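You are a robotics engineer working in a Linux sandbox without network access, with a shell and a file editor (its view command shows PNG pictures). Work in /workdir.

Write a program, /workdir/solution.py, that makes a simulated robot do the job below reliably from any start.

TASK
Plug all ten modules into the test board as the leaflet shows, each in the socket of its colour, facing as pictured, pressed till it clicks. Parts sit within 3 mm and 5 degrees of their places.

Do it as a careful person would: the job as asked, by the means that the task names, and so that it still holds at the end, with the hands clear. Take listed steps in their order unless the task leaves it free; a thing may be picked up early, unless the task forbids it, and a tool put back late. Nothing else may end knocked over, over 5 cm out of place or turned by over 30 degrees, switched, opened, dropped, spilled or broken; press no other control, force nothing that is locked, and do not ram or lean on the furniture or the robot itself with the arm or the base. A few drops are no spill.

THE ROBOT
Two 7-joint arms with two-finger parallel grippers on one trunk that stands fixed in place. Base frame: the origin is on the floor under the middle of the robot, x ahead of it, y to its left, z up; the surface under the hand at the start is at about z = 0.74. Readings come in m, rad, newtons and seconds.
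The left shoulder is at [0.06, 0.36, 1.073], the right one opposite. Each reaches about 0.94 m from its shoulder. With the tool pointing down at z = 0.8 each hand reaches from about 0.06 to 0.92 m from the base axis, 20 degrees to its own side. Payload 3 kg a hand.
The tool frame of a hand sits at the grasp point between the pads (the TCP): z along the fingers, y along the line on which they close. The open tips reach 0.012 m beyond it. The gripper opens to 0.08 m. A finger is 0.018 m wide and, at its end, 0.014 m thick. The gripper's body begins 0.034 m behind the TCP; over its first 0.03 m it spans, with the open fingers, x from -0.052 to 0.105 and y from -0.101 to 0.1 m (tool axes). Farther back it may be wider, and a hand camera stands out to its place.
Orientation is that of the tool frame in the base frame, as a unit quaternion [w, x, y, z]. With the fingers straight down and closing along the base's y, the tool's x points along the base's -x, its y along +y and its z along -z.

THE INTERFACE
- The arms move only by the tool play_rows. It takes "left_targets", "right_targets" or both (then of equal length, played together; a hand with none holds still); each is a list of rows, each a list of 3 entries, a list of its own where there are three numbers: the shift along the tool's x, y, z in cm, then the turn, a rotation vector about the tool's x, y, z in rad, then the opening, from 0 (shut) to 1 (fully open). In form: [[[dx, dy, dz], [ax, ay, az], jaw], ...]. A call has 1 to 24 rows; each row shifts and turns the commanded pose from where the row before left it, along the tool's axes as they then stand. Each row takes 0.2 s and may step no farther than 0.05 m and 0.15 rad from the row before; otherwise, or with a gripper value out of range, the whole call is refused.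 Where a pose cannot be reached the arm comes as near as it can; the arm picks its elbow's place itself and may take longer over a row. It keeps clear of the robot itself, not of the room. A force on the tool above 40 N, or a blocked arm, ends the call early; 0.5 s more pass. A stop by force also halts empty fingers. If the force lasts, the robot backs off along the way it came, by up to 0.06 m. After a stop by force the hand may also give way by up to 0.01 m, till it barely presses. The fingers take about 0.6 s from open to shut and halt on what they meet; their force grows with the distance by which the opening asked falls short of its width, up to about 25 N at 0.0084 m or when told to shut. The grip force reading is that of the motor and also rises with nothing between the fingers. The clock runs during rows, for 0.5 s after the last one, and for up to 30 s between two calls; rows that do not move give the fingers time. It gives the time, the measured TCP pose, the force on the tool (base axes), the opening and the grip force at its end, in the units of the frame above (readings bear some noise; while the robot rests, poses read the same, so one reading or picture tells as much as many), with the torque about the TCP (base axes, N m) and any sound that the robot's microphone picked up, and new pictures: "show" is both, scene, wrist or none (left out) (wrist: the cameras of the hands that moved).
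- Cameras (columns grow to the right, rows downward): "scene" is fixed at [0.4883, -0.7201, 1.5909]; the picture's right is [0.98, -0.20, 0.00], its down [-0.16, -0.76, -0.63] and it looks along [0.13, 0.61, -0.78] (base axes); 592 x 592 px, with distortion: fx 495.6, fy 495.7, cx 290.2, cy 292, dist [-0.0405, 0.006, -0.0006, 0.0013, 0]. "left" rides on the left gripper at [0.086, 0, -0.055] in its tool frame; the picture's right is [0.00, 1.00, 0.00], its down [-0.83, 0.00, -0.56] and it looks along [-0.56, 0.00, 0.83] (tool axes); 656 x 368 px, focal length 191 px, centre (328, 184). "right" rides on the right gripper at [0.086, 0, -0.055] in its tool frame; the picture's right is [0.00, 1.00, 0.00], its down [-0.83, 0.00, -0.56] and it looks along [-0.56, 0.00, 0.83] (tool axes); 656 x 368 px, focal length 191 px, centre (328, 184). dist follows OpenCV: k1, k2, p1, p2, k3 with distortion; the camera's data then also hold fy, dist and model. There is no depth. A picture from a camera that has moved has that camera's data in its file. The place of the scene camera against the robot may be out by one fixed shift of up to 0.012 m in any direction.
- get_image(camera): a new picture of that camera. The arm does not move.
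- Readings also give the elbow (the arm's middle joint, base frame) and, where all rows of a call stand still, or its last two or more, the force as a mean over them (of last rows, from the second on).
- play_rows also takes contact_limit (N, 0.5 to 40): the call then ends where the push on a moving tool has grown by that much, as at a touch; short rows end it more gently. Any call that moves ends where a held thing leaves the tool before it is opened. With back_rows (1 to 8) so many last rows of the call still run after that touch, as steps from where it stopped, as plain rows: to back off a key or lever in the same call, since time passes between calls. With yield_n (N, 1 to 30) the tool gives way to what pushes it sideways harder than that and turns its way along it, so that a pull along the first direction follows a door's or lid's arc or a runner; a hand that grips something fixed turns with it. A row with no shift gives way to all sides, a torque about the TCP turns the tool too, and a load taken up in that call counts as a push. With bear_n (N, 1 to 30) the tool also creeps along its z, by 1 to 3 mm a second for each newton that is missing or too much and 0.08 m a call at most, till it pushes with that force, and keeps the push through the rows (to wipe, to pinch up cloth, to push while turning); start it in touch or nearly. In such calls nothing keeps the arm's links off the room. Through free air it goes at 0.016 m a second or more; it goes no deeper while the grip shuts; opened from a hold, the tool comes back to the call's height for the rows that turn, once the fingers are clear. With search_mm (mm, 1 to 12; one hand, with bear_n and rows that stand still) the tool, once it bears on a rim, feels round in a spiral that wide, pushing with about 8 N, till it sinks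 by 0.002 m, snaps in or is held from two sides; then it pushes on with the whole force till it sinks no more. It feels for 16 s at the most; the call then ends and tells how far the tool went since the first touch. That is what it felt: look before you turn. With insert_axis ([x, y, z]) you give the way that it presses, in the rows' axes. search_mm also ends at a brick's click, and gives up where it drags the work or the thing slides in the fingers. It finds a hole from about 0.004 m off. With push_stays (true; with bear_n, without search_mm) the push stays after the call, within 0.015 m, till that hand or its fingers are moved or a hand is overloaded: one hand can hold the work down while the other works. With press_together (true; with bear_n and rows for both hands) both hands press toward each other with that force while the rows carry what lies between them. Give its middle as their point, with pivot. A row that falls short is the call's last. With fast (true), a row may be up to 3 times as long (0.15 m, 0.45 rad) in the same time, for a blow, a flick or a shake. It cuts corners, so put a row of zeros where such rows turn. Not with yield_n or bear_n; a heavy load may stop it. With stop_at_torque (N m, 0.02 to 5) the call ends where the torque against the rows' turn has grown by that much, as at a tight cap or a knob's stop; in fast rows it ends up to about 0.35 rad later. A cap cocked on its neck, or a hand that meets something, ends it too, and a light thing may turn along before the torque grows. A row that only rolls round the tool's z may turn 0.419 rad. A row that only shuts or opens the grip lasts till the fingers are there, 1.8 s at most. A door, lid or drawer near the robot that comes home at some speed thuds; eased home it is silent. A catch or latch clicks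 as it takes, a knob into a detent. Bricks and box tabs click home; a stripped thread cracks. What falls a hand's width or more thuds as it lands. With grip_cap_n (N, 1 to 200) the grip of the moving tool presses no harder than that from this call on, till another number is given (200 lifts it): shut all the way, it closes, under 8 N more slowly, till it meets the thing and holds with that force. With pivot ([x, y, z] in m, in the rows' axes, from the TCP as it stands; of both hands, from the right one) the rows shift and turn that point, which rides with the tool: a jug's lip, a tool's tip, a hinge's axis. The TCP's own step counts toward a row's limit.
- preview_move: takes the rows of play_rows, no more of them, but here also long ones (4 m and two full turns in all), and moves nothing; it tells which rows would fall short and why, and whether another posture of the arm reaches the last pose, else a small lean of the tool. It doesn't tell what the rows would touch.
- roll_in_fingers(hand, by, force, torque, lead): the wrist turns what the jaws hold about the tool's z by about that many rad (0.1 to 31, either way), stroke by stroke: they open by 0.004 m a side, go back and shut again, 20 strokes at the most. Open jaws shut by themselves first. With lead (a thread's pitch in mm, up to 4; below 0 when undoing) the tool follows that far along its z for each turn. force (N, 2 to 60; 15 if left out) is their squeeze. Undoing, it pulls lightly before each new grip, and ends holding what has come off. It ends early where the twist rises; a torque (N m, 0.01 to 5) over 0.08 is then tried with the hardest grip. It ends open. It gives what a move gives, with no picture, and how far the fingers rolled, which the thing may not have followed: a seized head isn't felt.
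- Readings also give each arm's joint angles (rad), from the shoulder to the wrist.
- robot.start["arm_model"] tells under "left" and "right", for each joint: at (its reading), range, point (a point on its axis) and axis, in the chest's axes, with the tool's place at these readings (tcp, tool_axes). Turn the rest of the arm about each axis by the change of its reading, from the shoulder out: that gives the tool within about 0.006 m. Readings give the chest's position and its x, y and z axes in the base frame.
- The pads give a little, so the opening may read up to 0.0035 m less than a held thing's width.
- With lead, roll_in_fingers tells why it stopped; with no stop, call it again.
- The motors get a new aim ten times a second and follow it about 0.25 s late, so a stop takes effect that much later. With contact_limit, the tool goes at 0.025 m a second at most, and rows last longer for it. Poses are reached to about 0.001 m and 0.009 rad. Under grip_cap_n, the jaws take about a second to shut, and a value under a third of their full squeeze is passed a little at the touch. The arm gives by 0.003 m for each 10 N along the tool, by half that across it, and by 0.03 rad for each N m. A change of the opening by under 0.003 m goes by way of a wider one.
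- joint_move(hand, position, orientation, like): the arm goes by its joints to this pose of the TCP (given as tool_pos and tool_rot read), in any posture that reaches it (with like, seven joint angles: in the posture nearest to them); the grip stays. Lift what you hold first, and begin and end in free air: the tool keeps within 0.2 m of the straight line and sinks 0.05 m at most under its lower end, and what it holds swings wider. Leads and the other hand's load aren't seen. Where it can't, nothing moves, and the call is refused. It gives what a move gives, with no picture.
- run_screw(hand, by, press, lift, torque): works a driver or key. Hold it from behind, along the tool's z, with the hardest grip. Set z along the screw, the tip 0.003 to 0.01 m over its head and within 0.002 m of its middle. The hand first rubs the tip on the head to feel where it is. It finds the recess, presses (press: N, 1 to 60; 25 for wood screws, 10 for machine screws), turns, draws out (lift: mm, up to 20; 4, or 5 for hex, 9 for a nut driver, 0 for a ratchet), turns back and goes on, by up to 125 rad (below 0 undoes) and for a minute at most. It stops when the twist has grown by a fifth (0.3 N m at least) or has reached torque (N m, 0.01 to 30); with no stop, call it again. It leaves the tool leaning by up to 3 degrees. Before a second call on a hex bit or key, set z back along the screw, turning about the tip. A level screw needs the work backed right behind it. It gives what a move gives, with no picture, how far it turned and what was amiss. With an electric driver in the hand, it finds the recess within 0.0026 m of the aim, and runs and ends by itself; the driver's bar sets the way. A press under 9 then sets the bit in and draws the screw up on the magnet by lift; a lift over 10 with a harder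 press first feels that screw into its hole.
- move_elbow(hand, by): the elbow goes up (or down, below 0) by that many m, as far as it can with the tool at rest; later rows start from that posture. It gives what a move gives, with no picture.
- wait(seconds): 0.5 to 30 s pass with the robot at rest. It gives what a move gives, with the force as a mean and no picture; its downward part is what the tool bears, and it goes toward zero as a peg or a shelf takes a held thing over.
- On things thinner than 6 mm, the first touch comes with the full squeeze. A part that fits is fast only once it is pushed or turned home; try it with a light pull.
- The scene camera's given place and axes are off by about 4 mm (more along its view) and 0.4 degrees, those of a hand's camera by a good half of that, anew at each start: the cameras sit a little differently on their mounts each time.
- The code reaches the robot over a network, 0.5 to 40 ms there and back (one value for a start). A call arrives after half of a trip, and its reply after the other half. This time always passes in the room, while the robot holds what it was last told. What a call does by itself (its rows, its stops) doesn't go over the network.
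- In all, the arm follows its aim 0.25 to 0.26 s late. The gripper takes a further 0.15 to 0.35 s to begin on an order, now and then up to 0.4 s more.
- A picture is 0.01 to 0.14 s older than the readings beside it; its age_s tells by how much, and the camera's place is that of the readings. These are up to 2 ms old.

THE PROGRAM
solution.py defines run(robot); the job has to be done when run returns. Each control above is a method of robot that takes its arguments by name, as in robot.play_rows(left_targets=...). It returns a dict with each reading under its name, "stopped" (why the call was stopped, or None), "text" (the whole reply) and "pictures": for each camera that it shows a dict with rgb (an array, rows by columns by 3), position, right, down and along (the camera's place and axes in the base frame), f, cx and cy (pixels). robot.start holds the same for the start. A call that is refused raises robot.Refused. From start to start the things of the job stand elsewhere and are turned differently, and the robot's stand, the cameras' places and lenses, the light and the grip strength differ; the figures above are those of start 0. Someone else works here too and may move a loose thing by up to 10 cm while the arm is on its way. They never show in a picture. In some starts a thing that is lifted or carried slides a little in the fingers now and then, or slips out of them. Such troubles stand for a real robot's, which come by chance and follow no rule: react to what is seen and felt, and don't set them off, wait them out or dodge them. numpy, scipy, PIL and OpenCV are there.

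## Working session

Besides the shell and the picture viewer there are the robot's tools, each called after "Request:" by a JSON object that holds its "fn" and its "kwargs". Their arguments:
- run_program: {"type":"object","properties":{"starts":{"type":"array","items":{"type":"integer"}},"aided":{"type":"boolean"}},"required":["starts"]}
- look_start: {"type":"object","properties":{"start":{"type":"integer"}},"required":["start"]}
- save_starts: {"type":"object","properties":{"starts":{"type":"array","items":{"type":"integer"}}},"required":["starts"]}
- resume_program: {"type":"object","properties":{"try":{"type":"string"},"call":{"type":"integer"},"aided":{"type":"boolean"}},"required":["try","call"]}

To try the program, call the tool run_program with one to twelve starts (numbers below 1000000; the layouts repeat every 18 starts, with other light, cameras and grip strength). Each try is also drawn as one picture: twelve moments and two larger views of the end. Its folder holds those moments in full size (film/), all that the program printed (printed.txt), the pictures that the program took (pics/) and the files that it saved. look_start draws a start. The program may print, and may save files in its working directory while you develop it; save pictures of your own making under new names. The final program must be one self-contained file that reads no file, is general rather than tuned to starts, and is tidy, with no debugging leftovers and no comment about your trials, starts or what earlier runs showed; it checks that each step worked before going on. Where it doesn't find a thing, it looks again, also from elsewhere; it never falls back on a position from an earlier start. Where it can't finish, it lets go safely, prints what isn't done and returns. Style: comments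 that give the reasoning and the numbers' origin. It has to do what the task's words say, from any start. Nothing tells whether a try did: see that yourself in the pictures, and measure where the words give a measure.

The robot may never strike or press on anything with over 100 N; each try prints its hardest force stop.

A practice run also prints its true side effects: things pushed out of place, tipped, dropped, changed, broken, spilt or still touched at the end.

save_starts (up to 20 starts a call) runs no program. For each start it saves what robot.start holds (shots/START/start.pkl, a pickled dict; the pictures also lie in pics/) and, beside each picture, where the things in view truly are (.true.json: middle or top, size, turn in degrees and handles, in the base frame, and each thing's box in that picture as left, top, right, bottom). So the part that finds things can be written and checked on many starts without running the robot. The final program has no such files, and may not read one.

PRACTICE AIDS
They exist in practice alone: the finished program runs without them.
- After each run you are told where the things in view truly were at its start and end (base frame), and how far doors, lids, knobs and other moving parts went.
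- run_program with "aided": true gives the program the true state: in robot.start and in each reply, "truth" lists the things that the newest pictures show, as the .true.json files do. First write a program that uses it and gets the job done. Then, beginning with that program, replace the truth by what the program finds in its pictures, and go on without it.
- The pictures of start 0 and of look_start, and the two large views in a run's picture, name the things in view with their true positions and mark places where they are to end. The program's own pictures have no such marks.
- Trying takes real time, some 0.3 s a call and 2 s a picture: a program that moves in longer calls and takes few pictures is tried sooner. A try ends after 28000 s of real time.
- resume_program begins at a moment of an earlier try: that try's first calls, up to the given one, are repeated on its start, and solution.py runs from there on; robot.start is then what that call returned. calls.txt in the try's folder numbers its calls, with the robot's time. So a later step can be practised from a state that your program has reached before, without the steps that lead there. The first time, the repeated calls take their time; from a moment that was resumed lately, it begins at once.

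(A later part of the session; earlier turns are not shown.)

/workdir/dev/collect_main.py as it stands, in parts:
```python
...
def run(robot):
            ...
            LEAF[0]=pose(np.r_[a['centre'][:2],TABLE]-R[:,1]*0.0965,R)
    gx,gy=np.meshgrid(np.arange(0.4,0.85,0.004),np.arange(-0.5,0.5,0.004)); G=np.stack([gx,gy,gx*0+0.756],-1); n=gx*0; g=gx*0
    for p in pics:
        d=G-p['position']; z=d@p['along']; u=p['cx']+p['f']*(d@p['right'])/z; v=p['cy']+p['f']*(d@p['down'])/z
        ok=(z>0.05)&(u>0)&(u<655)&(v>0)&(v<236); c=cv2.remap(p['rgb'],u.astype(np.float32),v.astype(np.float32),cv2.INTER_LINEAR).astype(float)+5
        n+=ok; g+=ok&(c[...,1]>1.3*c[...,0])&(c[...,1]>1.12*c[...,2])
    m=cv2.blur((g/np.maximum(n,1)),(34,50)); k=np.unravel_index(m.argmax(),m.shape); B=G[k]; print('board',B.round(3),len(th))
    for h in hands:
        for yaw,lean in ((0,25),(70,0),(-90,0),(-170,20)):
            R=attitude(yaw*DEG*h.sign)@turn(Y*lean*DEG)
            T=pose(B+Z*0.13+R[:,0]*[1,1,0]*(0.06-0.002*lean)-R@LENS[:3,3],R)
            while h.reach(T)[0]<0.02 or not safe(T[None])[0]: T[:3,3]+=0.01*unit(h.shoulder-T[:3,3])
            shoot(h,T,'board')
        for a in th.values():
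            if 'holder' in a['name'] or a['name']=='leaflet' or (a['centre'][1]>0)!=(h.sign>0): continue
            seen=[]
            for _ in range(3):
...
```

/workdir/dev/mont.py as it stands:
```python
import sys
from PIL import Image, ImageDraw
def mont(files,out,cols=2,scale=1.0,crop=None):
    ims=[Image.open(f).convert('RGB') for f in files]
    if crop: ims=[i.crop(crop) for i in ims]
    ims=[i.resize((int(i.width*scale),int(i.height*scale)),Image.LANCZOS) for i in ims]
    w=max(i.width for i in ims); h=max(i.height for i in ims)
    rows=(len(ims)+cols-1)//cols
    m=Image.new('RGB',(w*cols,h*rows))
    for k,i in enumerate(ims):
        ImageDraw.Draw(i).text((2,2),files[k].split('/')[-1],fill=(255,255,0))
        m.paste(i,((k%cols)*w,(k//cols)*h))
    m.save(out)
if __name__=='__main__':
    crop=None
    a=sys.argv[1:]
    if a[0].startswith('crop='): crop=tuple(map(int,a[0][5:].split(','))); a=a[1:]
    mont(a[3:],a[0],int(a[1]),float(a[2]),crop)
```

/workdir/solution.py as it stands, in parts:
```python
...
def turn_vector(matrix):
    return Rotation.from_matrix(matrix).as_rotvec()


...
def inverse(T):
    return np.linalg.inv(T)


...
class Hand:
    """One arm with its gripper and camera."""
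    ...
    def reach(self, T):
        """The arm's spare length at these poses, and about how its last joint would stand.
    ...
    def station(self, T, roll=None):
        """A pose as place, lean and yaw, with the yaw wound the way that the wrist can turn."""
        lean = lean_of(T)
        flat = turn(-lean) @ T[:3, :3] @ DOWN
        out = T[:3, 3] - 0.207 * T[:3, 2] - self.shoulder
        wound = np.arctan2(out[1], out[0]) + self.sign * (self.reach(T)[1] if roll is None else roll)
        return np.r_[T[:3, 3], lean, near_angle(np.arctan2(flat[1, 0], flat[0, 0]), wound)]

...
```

```bash
cd /workdir/dev; cat > data.py <<'E'
import pickle,glob,cv2,numpy as np
from PIL import Image
def runs(): 
    return {int(f.split('start')[-1].split('/')[0]):f for f in sorted(glob.glob('/workdir/runs/*/data.pkl'))}
def load(s):
    d=pickle.load(open(runs()[s],'rb'))
    for l in d['log']: l['pic']['rgb']=cv2.imdecode(np.frombuffer(l['pic']['rgb'],np.uint8),1)
    return d
def grid(ims,cols):
    ims=list(ims)
    while len(ims)%cols: ims.append(np.zeros_like(ims[0]))
    return np.vstack([np.hstack(ims[i:i+cols]) for i in range(0,len(ims),cols)])
def save(im,name='v.png'): Image.fromarray(im).save('/workdir/'+name)
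E
python3 - <<'E'
from data import *
d=load(108)
save(grid([l['pic']['rgb'] for l in d['log'] if l['tag'] in('survey',)]+[l['pic']['rgb'] for l in d['log'] if l['tag'] in('board',)][:3],3))
print([ (t['name'],t['centre'],t['yaw']) for t in d['things'] if 'module' not in t['name']])
E
```

```text
[('yellow power plug', [0.821, -0.163, 0.75], 175.0), ('leaflet', [1.002, -0.005, 0.873], -87.0), ('green stock bin', [1.03, 0.49, 0.775], -86.0)]
```

View /workdir/v.png

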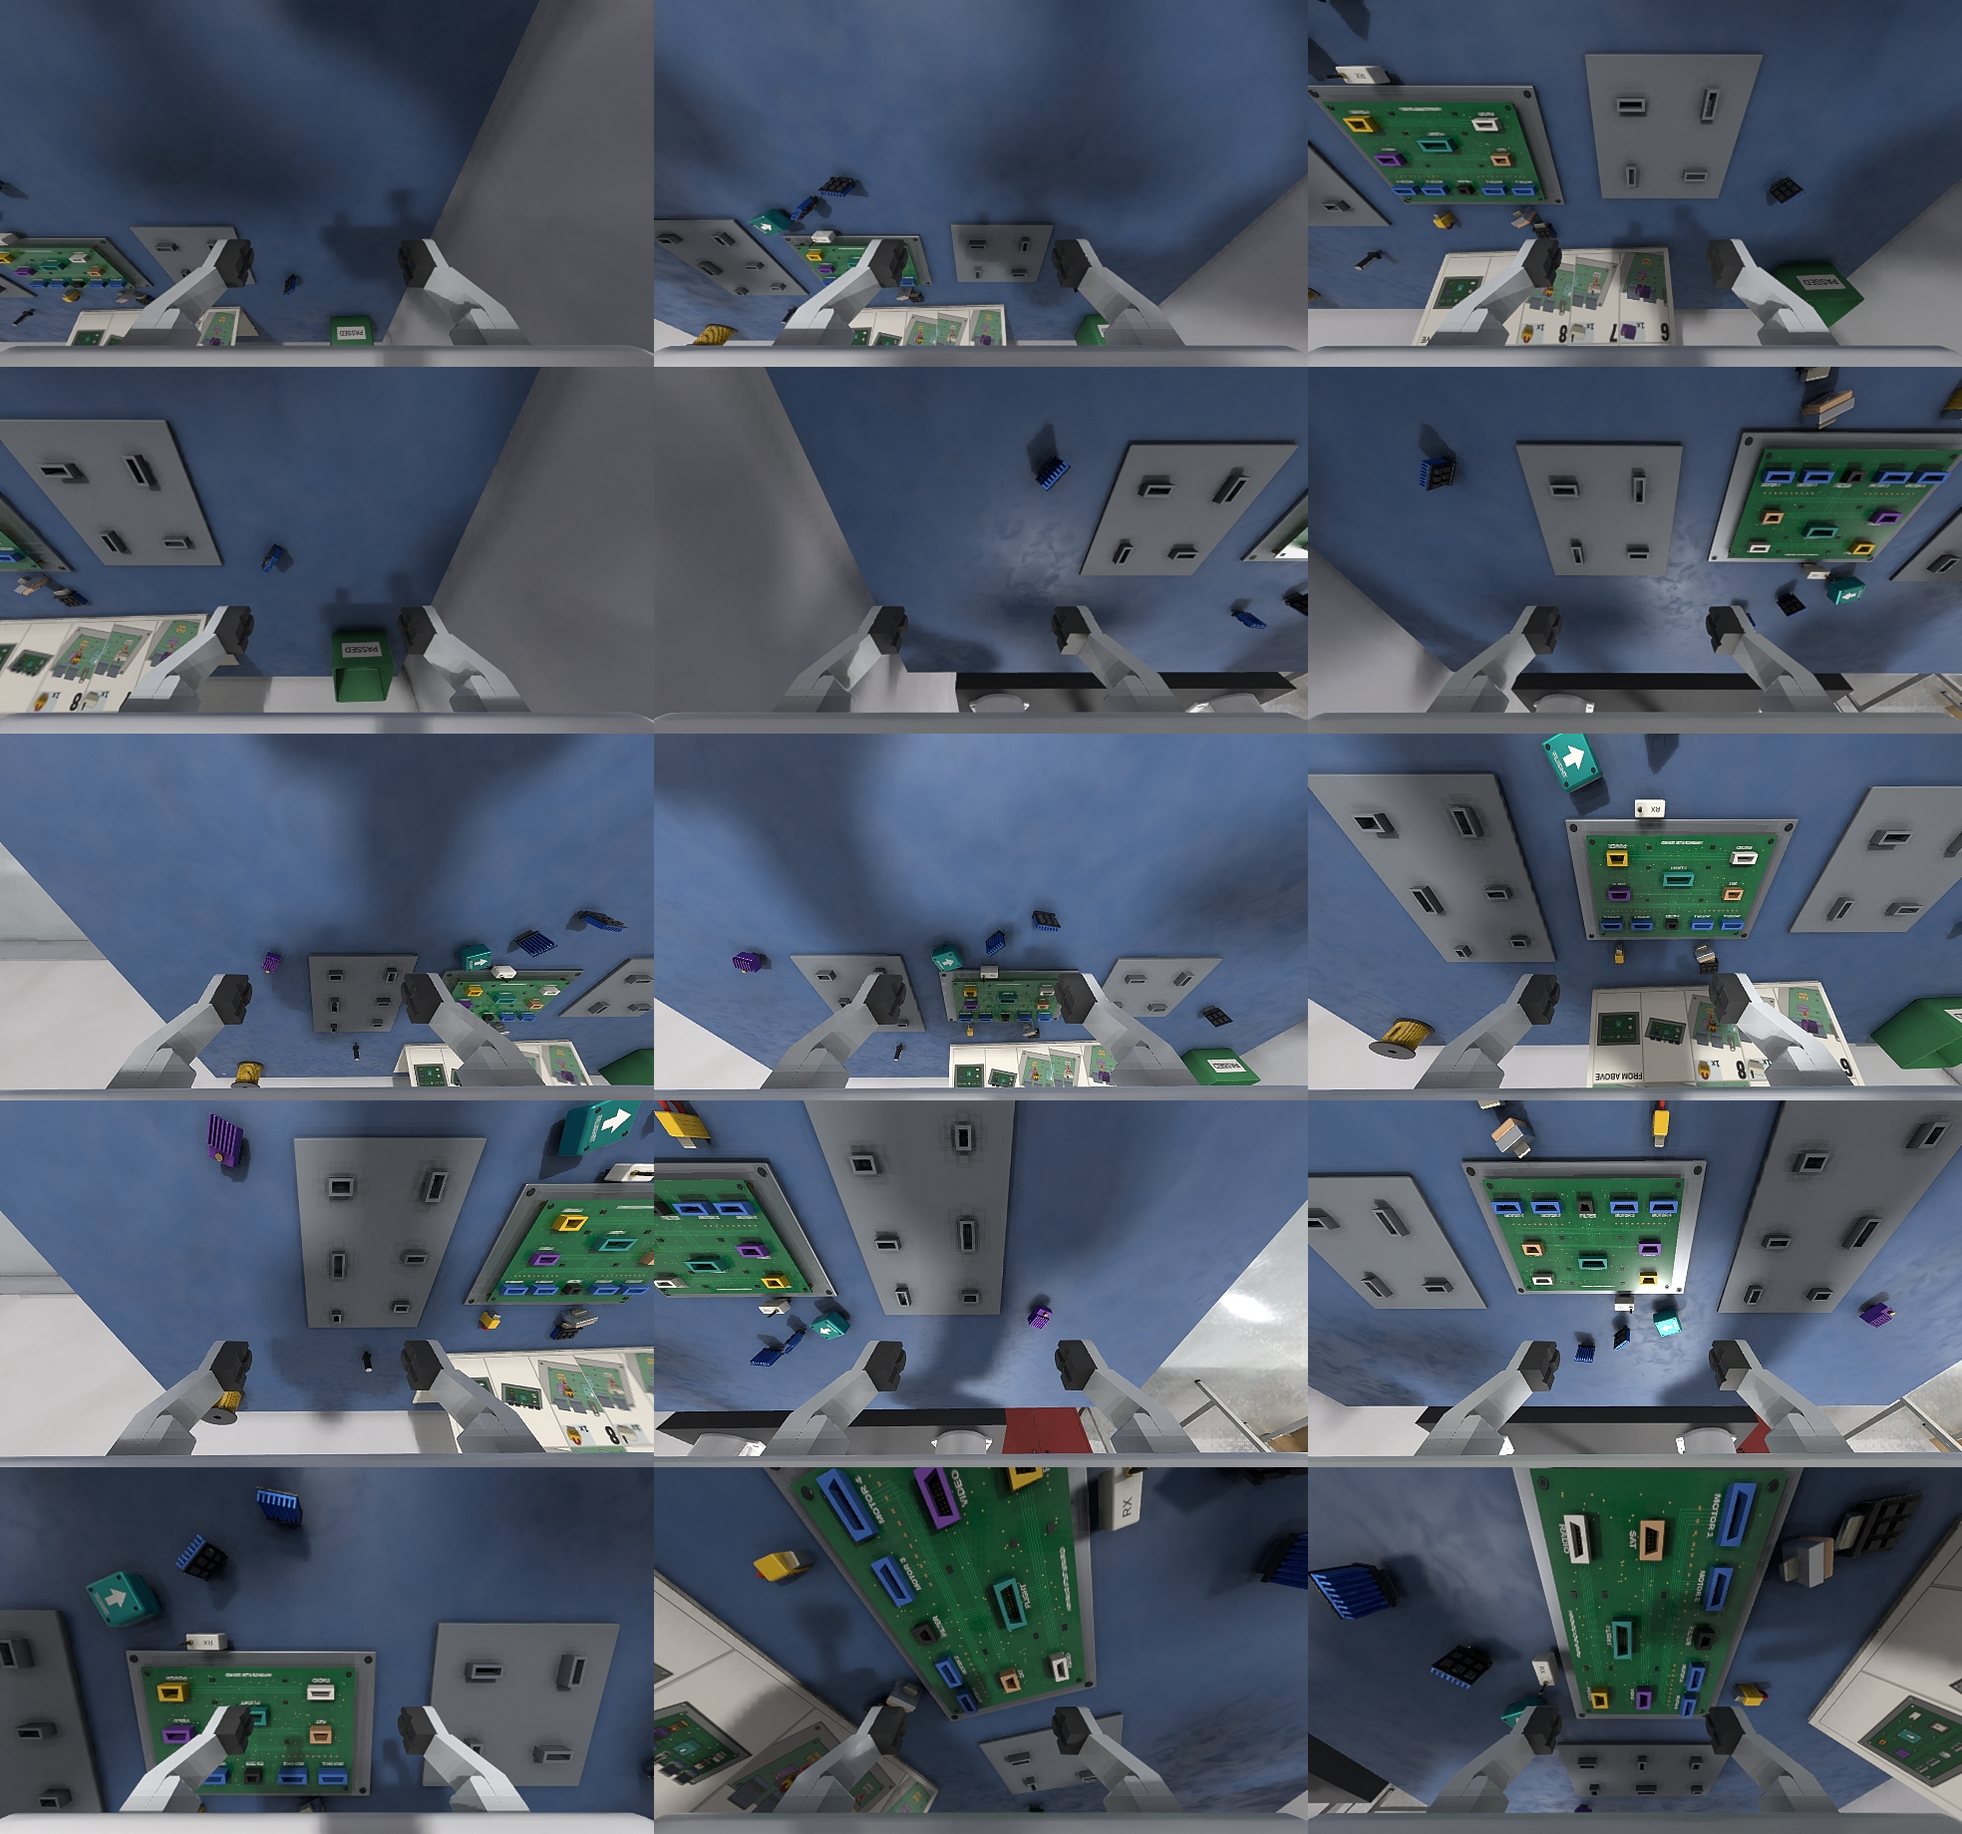

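```bash
cd /workdir; sed -i 's/for x,y,yaw in ((0.36,0.42,0).*:$/for x,y,yaw in ((0.42,0.40,0),(0.42,0.13,0),(0.71,0.13,0),(0.71,0.40,0),(0.87,0.40,180),(0.87,0.13,180),(0.6,0.27,180)):/; s/((0,25),(70,0),(-90,0),(-170,20))/((0,0),(70,0),(-90,0),(-170,25))/' dev/collect_main.py; cat src/a_geometry.py src/b_models.py src/d_hand.py dev/collect_main.py > solution.py; grep -n "for x,y,yaw\|for yaw,lean" solution.py
```

```text
415:        for x,y,yaw in ((0.42,0.40,0),(0.42,0.13,0),(0.71,0.13,0),(0.71,0.40,0),(0.87,0.40,180),(0.87,0.13,180),(0.6,0.27,180)):
434:        for yaw,lean in ((0,0),(70,0),(-90,0),(-170,25)):
```

Request:
{"fn": "run_program", "kwargs": {"starts": [110,111,112,113,114,115,116,117], "aided": true}}

```text
start 110: the program ran to its end; ended at 337 s after 89 calls; force stops 0; side effects: none; picture: runs/011_start110/film.png
truly, at the start (base frame, m): blue speed module middle [0.43, 0.139, 0.746], turned -7.0 degrees; blue speed module middle [0.522, 0.098, 0.758], turned 175.0 degrees; blue speed module middle [0.441, 0.319, 0.764], turned 91.0 degrees; blue speed module middle [0.82, -0.046, 0.758], turned -146.0 degrees; teal flight module middle [0.791, 0.033, 0.754], turned -174.0 degrees; beige satellite module middle [0.726, -0.286, 0.757], turned 52.0 degrees; white radio module middle [0.502, -0.037, 0.758], turned 87.0 degrees; purple video module middle [0.672, -0.106, 0.758], turned 69.0 degrees; black filter module middle [0.697, -0.205, 0.764], turned 45.0 degrees; yellow power plug middle [0.748, -0.416, 0.746], turned -8.0 degrees; module holder middle [0.672, -0.292, 0.748], turned -95.0 degrees; speed module holder middle [0.518, 0.252, 0.748], turned -93.0 degrees; leaflet middle [0.97, 0.016, 0.873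], turned -90.0 degrees
truly, at the end (base frame, m): blue speed module middle [0.43, 0.139, 0.746], turned -7.0 degrees; blue speed module middle [0.522, 0.098, 0.758], turned 175.0 degrees; blue speed module middle [0.441, 0.319, 0.764], turned 91.0 degrees; blue speed module middle [0.82, -0.046, 0.758], turned -146.0 degrees; teal flight module middle [0.791, 0.033, 0.754], turned -174.0 degrees; beige satellite module middle [0.726, -0.286, 0.757], turned 52.0 degrees; white radio module middle [0.502, -0.037, 0.758], turned 87.0 degrees; purple video module middle [0.672, -0.106, 0.758], turned 69.0 degrees; black filter module middle [0.697, -0.205, 0.764], turned 45.0 degrees; yellow power plug middle [0.748, -0.416, 0.746], turned -8.0 degrees; speed module holder middle [0.518, 0.252, 0.748], turned -93.0 degrees
board [0.664 0.016 0.756] 15
!! board left None [14.7  0.3] [0.619 0.008 0.8  ] [-1.791 -0.864  2.41   1.955  0.585  0.278 -2.634] [ 0.19 -2.21]
!! board right None [14.   0.1] [0.619 0.024 0.8  ] [-1.866 -0.838  2.494  1.899  0.323  0.293 -2.405] [ 0.17 -2.17]

start 111: the program ran to its end; ended at 336 s after 89 calls; force stops 0; side effects: none; picture: runs/011_start111/film.png
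truly, at the start (base frame, m): blue speed module middle [0.753, 0.268, 0.758], turned 129.0 degrees; blue speed module middle [0.534, 0.103, 0.758], turned 178.0 degrees; blue speed module middle [0.456, 0.182, 0.758], turned 150.0 degrees; blue speed module middle [0.445, -0.013, 0.758], turned -27.0 degrees; teal flight module middle [0.681, -0.246, 0.76], turned -176.0 degrees; beige satellite module middle [0.712, -0.15, 0.751], turned 176.0 degrees; white radio module middle [0.787, -0.115, 0.758], turned -28.0 degrees; purple video module middle [0.567, -0.074, 0.755], turned 157.0 degrees; black filter module middle [0.759, -0.081, 0.748], turned -22.0 degrees; yellow power plug middle [0.565, -0.281, 0.764], turned 177.0 degrees; speed module holder middle [0.64, 0.277, 0.748], turned -90.0 degrees; module holder middle [0.626, -0.302, 0.748], turned -101.0 degrees
truly, at the end (base frame, m): blue speed module middle [0.753, 0.268, 0.758], turned 129.0 degrees; blue speed module middle [0.534, 0.103, 0.758], turned 178.0 degrees; blue speed module middle [0.456, 0.182, 0.758], turned 150.0 degrees; blue speed module middle [0.445, -0.013, 0.758], turned -27.0 degrees; teal flight module middle [0.681, -0.246, 0.76], turned -176.0 degrees; beige satellite module middle [0.712, -0.15, 0.751], turned 176.0 degrees; white radio module middle [0.787, -0.115, 0.758], turned -28.0 degrees; purple video module middle [0.567, -0.074, 0.755], turned 157.0 degrees; black filter module middle [0.759, -0.081, 0.748], turned -22.0 degrees; yellow power plug middle [0.565, -0.281, 0.764], turned 177.0 degrees; module holder middle [0.626, -0.302, 0.748], turned -101.0 degrees
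board [0.66  0.012 0.756] 15
!! board left None [13.8  0.6] [0.615 0.004 0.8  ] [-1.836 -0.819  2.461  1.974  0.44   0.262 -2.515] [ 0.19 -2.2 ]
!! board right None [13.7  0.4] [0.615 0.02  0.8  ] [-1.871 -0.819  2.505  1.929  0.297  0.267 -2.388] [ 0.18 -2.17]

start 112: the program ran to its end; ended at 336 s after 88 calls; force stops 0; side effects: none; picture: runs/011_start112/film.png
truly, at the start (base frame, m): blue speed module middle [0.758, 0.38, 0.764], turned 139.0 degrees; blue speed module middle [0.788, 0.264, 0.764], turned -169.0 degrees; blue speed module middle [0.565, 0.089, 0.758], turned -141.0 degrees; blue speed module middle [0.626, -0.009, 0.758], turned -153.0 degrees; teal flight module middle [0.696, -0.415, 0.757], turned -89.0 degrees; beige satellite module middle [0.612, -0.083, 0.751], turned -38.0 degrees; white radio module middle [0.585, -0.286, 0.758], turned -120.0 degrees; purple video module middle [0.842, -0.145, 0.752], turned 33.0 degrees; black filter module middle [0.562, -0.088, 0.758], turned -152.0 degrees; yellow power plug middle [0.857, -0.296, 0.764], turned 111.0 degrees; speed module holder middle [0.751, 0.318, 0.748], turned -74.0 degrees; module holder middle [0.757, -0.301, 0.748], turned -81.0 degrees
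truly, at the end (base frame, m): blue speed module middle [0.758, 0.38, 0.764], turned 139.0 degrees; blue speed module middle [0.788, 0.264, 0.764], turned -169.0 degrees; blue speed module middle [0.565, 0.089, 0.758], turned -141.0 degrees; blue speed module middle [0.626, -0.009, 0.758], turned -153.0 degrees; teal flight module middle [0.696, -0.415, 0.757], turned -89.0 degrees; beige satellite module middle [0.612, -0.083, 0.751], turned -38.0 degrees; white radio module middle [0.585, -0.286, 0.758], turned -120.0 degrees; purple video module middle [0.842, -0.145, 0.752], turned 33.0 degrees; black filter module middle [0.562, -0.088, 0.758], turned -152.0 degrees; yellow power plug middle [0.857, -0.296, 0.764], turned 111.0 degrees
board [0.764 0.012 0.756] 15
!! board left None [13.5  0.2] [0.719 0.004 0.8  ] [-2.061 -1.002  2.499  1.587  0.454  0.414 -2.588] [ 0.11 -2.3 ]
!! ('green stock bin', (1.08, 0.59, 0.775)) left None [51.  27.6] [0.907 0.622 0.839] [-2.855 -1.723  1.616  0.85   1.892  0.819 -3.419] [ 0.02 -2.84]
!! board right None [13.2  0.5] [0.719 0.02  0.8  ] [-2.012 -1.065  2.443  1.51   0.543  0.48  -2.604] [ 0.1  -2.27]
!! ('yellow wire reel', (1.11, -0.55, 0.765)) right None [21.5  7.5] [ 0.926 -0.589  0.839] [-2.859 -1.721  1.632  0.848  1.957  0.827 -3.002] [ 0.01 -2.78]

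start 113: the program ran to its end; ended at 334 s after 91 calls; force stops 0; side effects: none; picture: runs/011_start113/film.png
truly, at the start (base frame, m): blue speed module middle [0.647, 0.459, 0.758], turned 70.0 degrees; blue speed module middle [0.825, 0.38, 0.758], turned 179.0 degrees; blue speed module middle [0.681, 0.412, 0.764], turned -152.0 degrees; blue speed module middle [0.779, 0.227, 0.758], turned -122.0 degrees; teal flight module middle [0.596, -0.083, 0.758], turned -28.0 degrees; beige satellite module middle [0.832, -0.216, 0.751], turned 79.0 degrees; white radio module middle [0.809, -0.074, 0.758], turned -28.0 degrees; purple video module middle [0.509, 0.092, 0.752], turned 55.0 degrees; black filter module middle [0.484, -0.328, 0.758], turned -136.0 degrees; yellow power plug middle [0.469, -0.081, 0.758], turned 68.0 degrees; module holder middle [0.665, -0.21, 0.748], turned -90.0 degrees; speed module holder middle [0.64, 0.327, 0.748], turned -90.0 degrees
truly, at the end (base frame, m): blue speed module middle [0.647, 0.459, 0.758], turned 70.0 degrees; blue speed module middle [0.825, 0.38, 0.758], turned 179.0 degrees; blue speed module middle [0.681, 0.412, 0.764], turned -152.0 degrees; blue speed module middle [0.779, 0.227, 0.758], turned -122.0 degrees; teal flight module middle [0.596, -0.083, 0.758], turned -28.0 degrees; beige satellite module middle [0.832, -0.216, 0.751], turned 79.0 degrees; white radio module middle [0.809, -0.074, 0.758], turned -28.0 degrees; purple video module middle [0.509, 0.092, 0.752], turned 55.0 degrees; black filter module middle [0.484, -0.328, 0.758], turned -136.0 degrees; yellow power plug middle [0.469, -0.081, 0.758], turned 68.0 degrees; speed module holder middle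 [0.64, 0.327, 0.748], turned -90.0 degrees
board [0.66  0.064 0.756] 15
!! board left None [15.6  0.7] [0.615 0.056 0.8  ] [-1.97  -0.717  2.538  2.094  0.323  0.154 -2.539] [ 0.22 -2.27]
!! board right None [13.5  0.4] [0.615 0.072 0.8  ] [-1.848 -0.89   2.505  1.775  0.278  0.38  -2.3  ] [ 0.15 -2.11]

start 114: the program ran to its end; ended at 330 s after 87 calls; force stops 0; side effects: none; picture: runs/011_start114/film.png
truly, at the start (base frame, m): blue speed module middle [0.704, 0.397, 0.758], turned 177.0 degrees; blue speed module middle [0.513, -0.066, 0.758], turned 82.0 degrees; blue speed module middle [0.807, -0.004, 0.758], turned -114.0 degrees; blue speed module middle [0.547, 0.286, 0.764], turned -121.0 degrees; teal flight module middle [0.662, -0.199, 0.76], turned -103.0 degrees; beige satellite module middle [0.641, -0.058, 0.757], turned 71.0 degrees; white radio module middle [0.459, 0.133, 0.758], turned 39.0 degrees; purple video module middle [0.729, -0.059, 0.758], turned -141.0 degrees; black filter module middle [0.811, -0.052, 0.758], turned 89.0 degrees; yellow power plug middle [0.53, 0.006, 0.758], turned 110.0 degrees; speed module holder middle [0.555, 0.291, 0.748], turned -92.0 degrees; module holder middle [0.615, -0.239, 0.748], turned -86.0 degrees; leaflet middle [0.952, 0.103, 0.873], turned -87.0 degrees
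truly, at the end (base frame, m): blue speed module middle [0.704, 0.397, 0.758], turned 177.0 degrees; blue speed module middle [0.513, -0.066, 0.758], turned 82.0 degrees; blue speed module middle [0.807, -0.004, 0.758], turned -114.0 degrees; teal flight module middle [0.662, -0.199, 0.76], turned -103.0 degrees; beige satellite module middle [0.641, -0.058, 0.757], turned 71.0 degrees; white radio module middle [0.459, 0.133, 0.758], turned 39.0 degrees; purple video module middle [0.729, -0.059, 0.758], turned -141.0 degrees; black filter module middle [0.811, -0.052, 0.758], turned 89.0 degrees; yellow power plug middle [0.53, 0.006, 0.758], turned 110.0 degrees; speed module holder middle [0.555, 0.291, 0.748], turned -92.0 degrees
board [0.66  0.06  0.756] 15
!! board left None [14.4  0.2] [0.615 0.052 0.8  ] [-1.885 -0.764  2.477  2.075  0.499  0.183 -2.651] [ 0.22 -2.26]
!! board right None [13.8  0.1] [0.615 0.068 0.8  ] [-1.847 -0.885  2.501  1.789  0.276  0.368 -2.307] [ 0.15 -2.11]

start 115: the program crashed; ended at 166 s after 46 calls; force stops 0; side effects: none; picture: runs/011_start115/film.png
truly, at the start (base frame, m): blue speed module middle [0.448, -0.022, 0.758], turned 103.0 degrees; blue speed module middle [0.822, -0.096, 0.758], turned 84.0 degrees; blue speed module middle [0.505, 0.023, 0.758], turned 38.0 degrees; blue speed module middle [0.458, 0.229, 0.758], turned 91.0 degrees; teal flight module middle [0.507, -0.334, 0.754], turned 23.0 degrees; beige satellite module middle [0.828, -0.148, 0.751], turned -54.0 degrees; white radio module middle [0.709, 0.044, 0.749], turned 7.0 degrees; purple video module middle [0.534, -0.174, 0.752], turned -153.0 degrees; black filter module middle [0.609, -0.398, 0.764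], turned -84.0 degrees; yellow power plug middle [0.794, -0.245, 0.758], turned -87.0 degrees; speed module holder middle [0.64, 0.177, 0.748], turned -90.0 degrees; module holder middle [0.666, -0.363, 0.748], turned -89.0 degrees
truly, at the end (base frame, m): blue speed module middle [0.448, -0.022, 0.758], turned 103.0 degrees; blue speed module middle [0.822, -0.096, 0.758], turned 84.0 degrees; blue speed module middle [0.505, 0.023, 0.758], turned 38.0 degrees; blue speed module middle [0.458, 0.229, 0.758], turned 91.0 degrees; teal flight module middle [0.507, -0.334, 0.754], turned 23.0 degrees; beige satellite module middle [0.828, -0.148, 0.751], turned -54.0 degrees; white radio module middle [0.709, 0.044, 0.749], turned 7.0 degrees; purple video module middle [0.534, -0.174, 0.752], turned -153.0 degrees; black filter module middle [0.609, -0.398, 0.764], turned -84.0 degrees; yellow power plug middle [0.794, -0.245, 0.758], turned -87.0 degrees; green stock bin middle [0.98, 0.49, 0.775], turned -86.0 degrees; speed module holder middle [0.64, 0.177, 0.748], turned -90.0 degrees; module holder middle [0.666, -0.363, 0.748], turned -89.0 degrees
board [ 0.66  -0.084  0.756] 15
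!! board left None [14.4  0.2] [ 0.615 -0.092  0.8  ] [-1.831 -0.925  2.492  1.717  0.293  0.414 -2.288] [ 0.13 -2.09]
Traceback (most recent call last):
  File "solution.py", line 445, in run
    seen.append(D); shoot(h,T,(a['name'],tuple(a['centre'])))
                    ~~~~~^^^^^^^^^^^^^^^^^^^^^^^^^^^^^^^^^^^^
  File "solution.py", line 386, in shoot
    r=hand.reply; p=dict(r['pictures'][hand.side]); rgb=p['rgb']; p['rgb']=cv2.imencode('.png',rgb)[1].tobytes()
                         ~~~~~~~~~~~~~^^^^^^^^^^^
KeyError: 'left'

start 116: the program ran to its end; ended at 334 s after 88 calls; force stops 0; side effects: none; picture: runs/011_start116/film.png
truly, at the start (base frame, m): blue speed module middle [0.657, 0.344, 0.764], turned 178.0 degrees; blue speed module middle [0.8, 0.381, 0.758], turned -2.0 degrees; blue speed module middle [0.48, 0.261, 0.758], turned -161.0 degrees; blue speed module middle [0.795, 0.101, 0.758], turned 54.0 degrees; teal flight module middle [0.677, -0.215, 0.76], turned -15.0 degrees; beige satellite module middle [0.678, 0.172, 0.756], turned 136.0 degrees; white radio module middle [0.752, -0.281, 0.764], turned 141.0 degrees; purple video module middle [0.513, -0.019, 0.752], turned 162.0 degrees; black filter module middle [0.533, -0.197, 0.764], turned 30.0 degrees; yellow power plug middle [0.738, -0.114, 0.764], turned 54.0 degrees; module holder middle [0.645, -0.214, 0.748], turned -79.0 degrees; speed module holder middle [0.639, 0.322, 0.748], turned -95.0 degrees; leaflet middle [0.979, 0.006, 0.873], turned -91.0 degrees
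truly, at the end (base frame, m): blue speed module middle [0.657, 0.344, 0.764], turned 178.0 degrees; blue speed module middle [0.8, 0.381, 0.758], turned -2.0 degrees; blue speed module middle [0.48, 0.261, 0.758], turned -161.0 degrees; blue speed module middle [0.795, 0.101, 0.758], turned 54.0 degrees; teal flight module middle [0.677, -0.215, 0.76], turned -15.0 degrees; beige satellite module middle [0.678, 0.172, 0.756], turned 136.0 degrees; white radio module middle [0.752, -0.281, 0.764], turned 141.0 degrees; purple video module middle [0.513, -0.019, 0.752], turned 162.0 degrees; black filter module middle [0.533, -0.197, 0.764], turned 30.0 degrees; yellow power plug middle [0.738, -0.114, 0.764], turned 54.0 degrees; speed module holder middle [0.639, 0.322, 0.748], turned -95.0 degrees
board [0.66  0.06  0.756] 15
!! board left None [13.9  0.1] [0.615 0.052 0.8  ] [-1.941 -0.733  2.522  2.091  0.344  0.155 -2.534] [ 0.22 -2.26]
!! board right None [14.6  0.3] [0.615 0.068 0.8  ] [-1.836 -0.888  2.491  1.791  0.3    0.37  -2.327] [ 0.15 -2.11]

start 117: the program ran to its end; ended at 330 s after 88 calls; force stops 0; side effects: none; picture: runs/011_start117/film.png
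truly, at the start (base frame, m): blue speed module middle [0.592, 0.189, 0.758], turned 41.0 degrees; blue speed module middle [0.826, 0.176, 0.758], turned 85.0 degrees; blue speed module middle [0.805, 0.336, 0.758], turned -166.0 degrees; blue speed module middle [0.652, 0.478, 0.758], turned -12.0 degrees; teal flight module middle [0.667, -0.091, 0.754], turned 178.0 degrees; beige satellite module middle [0.571, 0.001, 0.751], turned -41.0 degrees; white radio module middle [0.855, 0.104, 0.758], turned -125.0 degrees; purple video module middle [0.834, -0.042, 0.752], turned -9.0 degrees; black filter module middle [0.724, -0.23, 0.754], turned 74.0 degrees; yellow power plug middle [0.773, -0.198, 0.764], turned 171.0 degrees; speed module holder middle [0.69, 0.327, 0.748], turned -90.0 degrees; module holder middle [0.737, -0.242, 0.748], turned -102.0 degrees
truly, at the end (base frame, m): blue speed module middle [0.592, 0.189, 0.758], turned 41.0 degrees; blue speed module middle [0.826, 0.176, 0.758], turned 85.0 degrees; blue speed module middle [0.805, 0.336, 0.758], turned -166.0 degrees; blue speed module middle [0.652, 0.478, 0.758], turned -12.0 degrees; teal flight module middle [0.667, -0.091, 0.754], turned 178.0 degrees; beige satellite module middle [0.571, 0.001, 0.751], turned -41.0 degrees; white radio module middle [0.855, 0.104, 0.758], turned -125.0 degrees; purple video module middle [0.824, -0.098, 0.751], turned 8.0 degrees; black filter module middle [0.724, -0.23, 0.754], turned 74.0 degrees; yellow power plug middle [0.773, -0.198, 0.764], turned 171.0 degrees
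board [0.712 0.064 0.756] 15
!! board left None [14.1  0.3] [0.667 0.056 0.8  ] [-2.042 -0.817  2.541  1.916  0.391  0.232 -2.609] [ 0.18 -2.32]
!! board right None [14.8  0.2] [0.667 0.072 0.8  ] [-1.934 -0.993  2.496  1.583  0.353  0.461 -2.384] [ 0.11 -2.16]
```

```bash
cd /workdir/dev; python3 - <<'E'
from data import *
import sys; sys.path.insert(0,'/workdir')
from solution import *
d=load(112)
class R: start=d['start']
H={s:Hand(R,s) for s in('left','right')}
np.set_printoptions(precision=2,suppress=True,linewidth=200)
for l in d['log']:
    if l['side']=='left':
        h=H['left']; st=h.station(l['goal']); e=inverse(l['pose'])@l['goal']
        print(str(l['tag'])[:10],st[:3],'lean',np.degrees(st[3:5]).round(),'yaw',np.degrees(st[6]).round(),l['joints'],'est',np.array(h.reach(l['goal'])),'err',(e[:3,3]*1e3).round(1),np.degrees(turn_vector(e[:3,:3])).round(1),l['t'])
for s in runs():
    d=pickle.load(open(runs()[s],'rb')); print(s,[(t['name'][:6],t['centre'][:2],t['size'] if s==112 else '',t['yaw']) for t in d['things'] if t['name'] in('leaflet','green stock bin','yellow wire reel')])
E
```

```text
survey [0.51 0.4  0.91] lean [ 0. -0.] yaw 0.0 [ 0.05 -0.02 -0.14  2.57 -0.01  0.6  -0.09] est [ 0.36 -0.09] err [ 0.  -0.2 -1.2] [0. 0. 0.] 9.0
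survey [0.51 0.13 0.91] lean [ 0. -0.] yaw 0.0 [ 0.33  0.1   0.15  2.39 -0.02  0.65  0.49] est [0.3  0.48] err [-0.7 -1.8  0.6] [0. 0. 0.] 12.2
survey [0.8  0.13 0.91] lean [ 0. -0.] yaw -0.0 [ 0.26  0.91  0.07  1.09 -0.06  1.15  0.33] est [0.03 0.3 ] err [0.  1.6 0.6] [0. 0. 0.] 15.5
survey [0.8  0.4  0.91] lean [ 0. -0.] yaw 0.0 [-0.07  0.76  0.02  1.34 -0.02  1.04 -0.04] est [ 0.07 -0.05] err [ 1.5 -1.3 -1.8] [0. 0. 0.] 18.7
survey [0.78 0.4  0.91] lean [ 0. -0.] yaw -180.0 [-0.47  0.79  0.56  1.42 -0.45  1.05 -2.97] est [ 0.08 -3.2 ] err [ 1.4 -1.2  0.9] [-0.  -0.2 -0.2] 27.4
survey [0.78 0.13 0.91] lean [ 0. -0.] yaw -180.0 [-0.04  0.94  0.56  1.16 -0.48  1.18 -2.63] est [ 0.05 -2.83] err [-0.8  0.3  0.6] [0.2 0.3 0. ] 30.5
survey [0.51 0.27 0.91] lean [ 0. -0.] yaw -180.0 [-0.61  0.02  0.8   2.51 -0.03  0.62 -2.92] est [ 0.34 -2.95] err [-0.8 -0.7 -0.4] [-0.2  0.   0.1] 33.9
board [0.76 0.02 0.84] lean [ 0. -0.] yaw -0.0 [-2.28 -1.24  2.29  0.97  0.85  1.23  0.15] est [0.03 0.45] err [ 2.2 -2.6  1.4] [-0.2  0.1  0. ] 84.1
board [0.77 0.04 0.83] lean [ 0. -0.] yaw 70.0 [-2.26 -1.33  2.17  0.92  0.99  1.28  1.35] est [0.02 1.65] err [-2.  -0.1 -1.3] [0.1 0.2 0.2] 88.3
board [ 0.75 -0.01  0.84] lean [ 0. -0.] yaw -90.0 [-2.29 -1.17  2.46  1.    0.69  1.17 -1.34] est [ 0.03 -1.08] err [-1.1 -0.4  1. ] [-0.2  0.1 -0.2] 96.4
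board [0.72 0.   0.8 ] lean [  4. -25.] yaw -170.0 [-2.06 -1.    2.5   1.59  0.45  0.41 -2.59] est [ 0.11 -2.3 ] err [-6.1 -0.1 12. ] [ 0.1 -0.   0.1] 102.5
('blue spe [0.76 0.38 0.82] lean [ 0. -0.] yaw -150.0 [-2.57 -1.    2.35  1.5   0.81  0.98 -3.06] est [ 0.1  -2.65] err [1.2 0.1 0.3] [0.1 0.1 0.1] 106.8
('blue spe [0.75 0.36 0.82] lean [ 0. -0.] yaw -15.0 [-2.33 -1.16  2.07  1.56  1.1   1.12 -0.8 ] est [ 0.12 -0.26] err [-0.7 -0.8  1.3] [ 0.2 -0.1 -0.1] 114.3
('blue spe [0.8  0.36 0.82] lean [ 0. -0.] yaw 60.0 [-2.47 -1.33  2.    1.24  1.19  1.26  0.58] est [0.06 1.05] err [ 0.4  1.5 -0.3] [-0.1 -0.1 -0.3] 119.1
('blue spe [0.78 0.26 0.82] lean [ 0. -0.] yaw 30.0 [-2.29 -1.28  2.03  1.34  1.16  1.22  0.18] est [0.08 0.66] err [-0.6  0.2  0.1] [-0.1  0.2  0.4] 122.0
('blue spe [0.81 0.26 0.82] lean [ 0. -0.] yaw -105.0 [-2.49 -1.22  2.25  1.14  0.91  1.17 -2.06] est [ 0.05 -1.7 ] err [-0.5 -0.1 -0.1] [-0.2 -0.1 -0.1] 129.6
('blue spe [0.78 0.22 0.82] lean [ 0. -0.] yaw -180.0 [-2.44 -1.07  2.41  1.31  0.75  1.04 -3.29] est [ 0.07 -2.95] err [ 0.4 -0.5  0.6] [0.  0.1 0.3] 134.3
('blue spe [0.58 0.11 0.81] lean [ 0. -0.] yaw -195.0 [-1.94 -0.66  2.4   2.09  0.74  0.67 -3.45] est [ 0.23 -2.95] err [ 0.6  0.9 -0.3] [ 0.2 -0.1 -0.2] 137.7
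('blue spe [0.54 0.07 0.81] lean [ 0. -0.] yaw -45.0 [-1.54 -0.92  2.06  2.09  1.12  0.9  -0.95] est [ 0.24 -0.25] err [-1.3  1.   0.9] [ 0.2  0.2 -0.5] 145.8
('blue spe [0.59 0.05 0.81] lean [ 0. -0.] yaw 30.0 [-1.62 -1.12  2.    1.86  1.21  1.07  0.38] est [0.19 1.05] err [ 1.6 -0.1 -1.3] [0.2 0.1 0. ] 150.5
('green st [0.89 0.55 0.82] lean [ 28. -28.] yaw -120.0 [-2.78 -1.43  2.19  1.09  0.81  0.45 -2.43] est [ 0.04 -2.03] err [ 1.5  3.  -1.3] [-0.2  0.4  0.2] 160.1
('green st [0.94 0.49 0.84] lean [ 28. -28.] yaw -195.0 [-2.86 -1.7   1.7   0.61  1.13  0.79 -3.54] est [ 0.   -3.26] err [1.7 0.5 2.6] [-0.  -0.3  0. ] 165.1
('green st [0.91 0.62 0.84] lean [ -0. -40.] yaw -135.0 [-2.85 -1.72  1.62  0.85  1.89  0.82 -3.42] est [ 0.02 -2.84] err [  2.3 -50.2   8.8] [-10.5  -2.2 -25.4] 168.0
108 [('leafle', [1.002, -0.005], '', -87.0), ('green ', [1.03, 0.49], '', -86.0)]
109 [('leafle', [1.01, 0.096], '', -87.0), ('green ', [1.03, 0.69], '', -86.0), ('yellow', [1.06, -0.45], '', -90.0)]
124 [('leafle', [0.98, 0.064], '', -94.0), ('green ', [0.98, 0.59], '', -86.0), ('yellow', [1.01, -0.55], '', -90.0)]
110 [('leafle', [0.97, 0.016], '', -90.0), ('green ', [0.98, 0.59], '', -86.0), ('yellow', [1.01, -0.55], '', -90.0)]
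111 [('leafle', [0.962, 0.046], '', -92.0), ('green ', [0.98, 0.59], '', -86.0), ('yellow', [1.01, -0.55], '', -90.0)]
112 [('leafle', [1.064, 0.053], [0.42, 0.193, 0.265], -96.0), ('green ', [1.08, 0.59], [0.11, 0.16, 0.07], -86.0), ('yellow', [1.11, -0.55], [0.08, 0.08, 0.05], -90.0)]
113 [('leafle', [0.971, 0.134], '', -86.0), ('green ', [0.98, 0.64], '', -86.0), ('yellow', [1.01, -0.5], '', -90.0)]
114 [('leafle', [0.952, 0.103], '', -87.0), ('green ', [0.98, 0.64], '', -86.0), ('yellow', [1.01, -0.5], '', -90.0)]
116 [('leafle', [0.979, 0.006], '', -91.0), ('green ', [0.98, 0.64], '', -86.0), ('yellow', [1.01, -0.5], '', -90.0)]
117 [('leafle', [1.017, 0.05], '', -83.0), ('green ', [1.03, 0.64], '', -86.0), ('yellow', [1.06, -0.5], '', -90.0)]
```

```bash
cd /workdir/dev; python3 mont.py ../v.png 3 1.0 ../runs/010_start108/pics/000_scene.png ../runs/011_start115/pics/000_scene.png ../runs/011_start112/pics/000_scene.png $(ls ../runs/011_start116/film/* | sed -n '2p;5p;9p'); ls ../runs/011_start116/film/
```

```text
00_0s.png
01_19s.png
02_39s.png
03_60s.png
04_83s.png
05_110s.png
06_136s.png
07_160s.png
08_198s.png
09_239s.png
10_286s.png
11_334s.png
```

View /workdir/v.png

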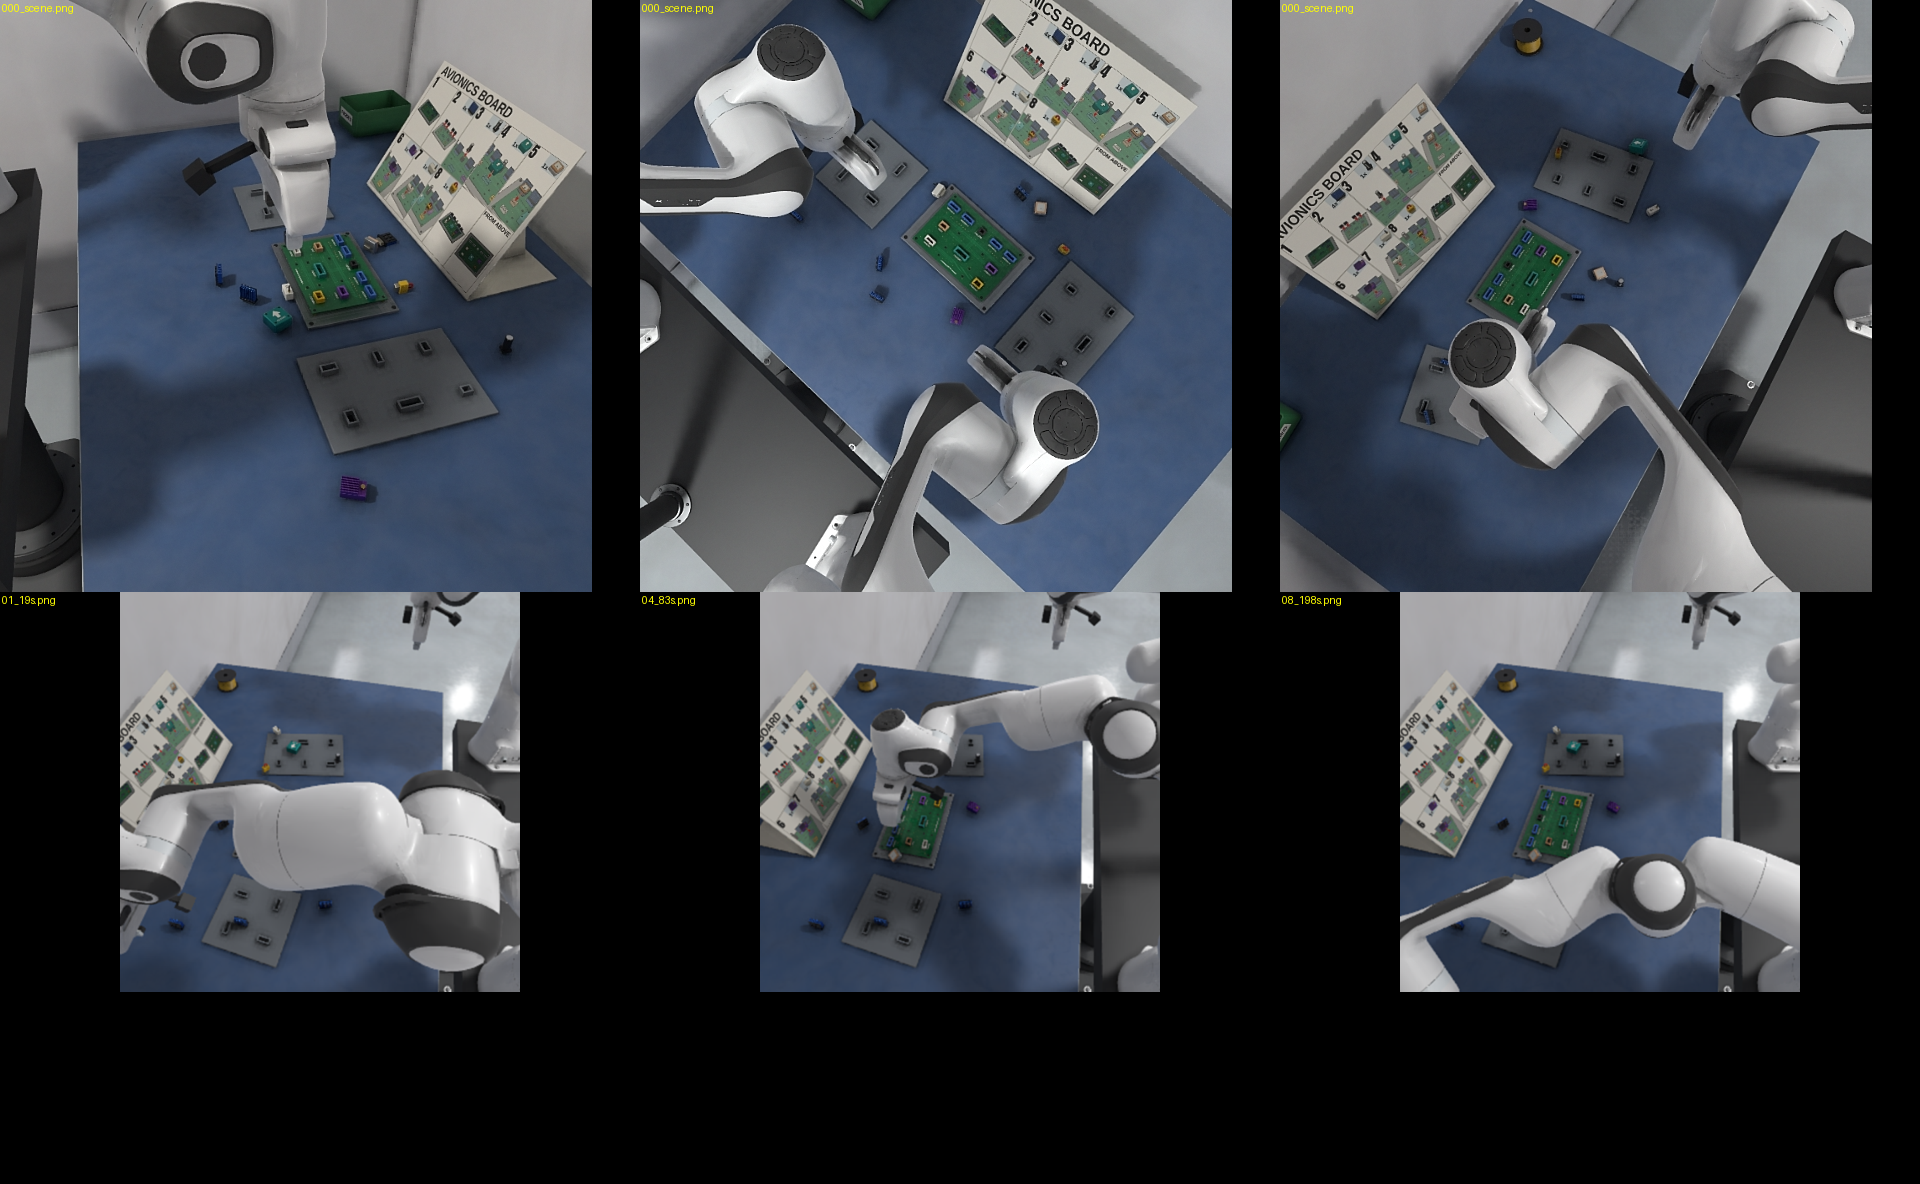

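```bash
cd /workdir/dev; cat > ortho.py <<'E'
from data import *
def ortho(d,z=0.74,x=(0.15,1.2),y=(-0.85,0.85),res=0.002,tags=('survey',),fn=np.nanmedian):
    gy,gx=np.meshgrid(np.arange(y[1],y[0],-res),np.arange(x[1],x[0],-res)); G=np.stack([gx,gy,gx*0+z],-1); S=[]
    for l in d['log']:
        if l['tag'] not in tags: continue
        p=l['pic']; D=G-p['position']; w=D@p['along']; u=p['cx']+p['f']*(D@p['right'])/w; v=p['cy']+p['f']*(D@p['down'])/w
        ok=(w>0.05)&(u>0)&(u<655)&(v>0)&(v<236); c=cv2.remap(p['rgb'],u.astype(np.float32),v.astype(np.float32),cv2.INTER_LINEAR).astype(np.float32); c[~ok]=np.nan; S.append(c)
    return np.nan_to_num(fn(S,0)).astype(np.uint8)
if __name__=='__main__':
    import warnings; warnings.simplefilter('ignore')
    ims=[]
    for s in (108,110,112,113,116,117):
        im=ortho(load(s)); im[::50,::4]=255; im[::4,25::50]=255; ims.append(im)
    save(grid(ims,2))
E
python3 ortho.py
```

```text
(no output)
```

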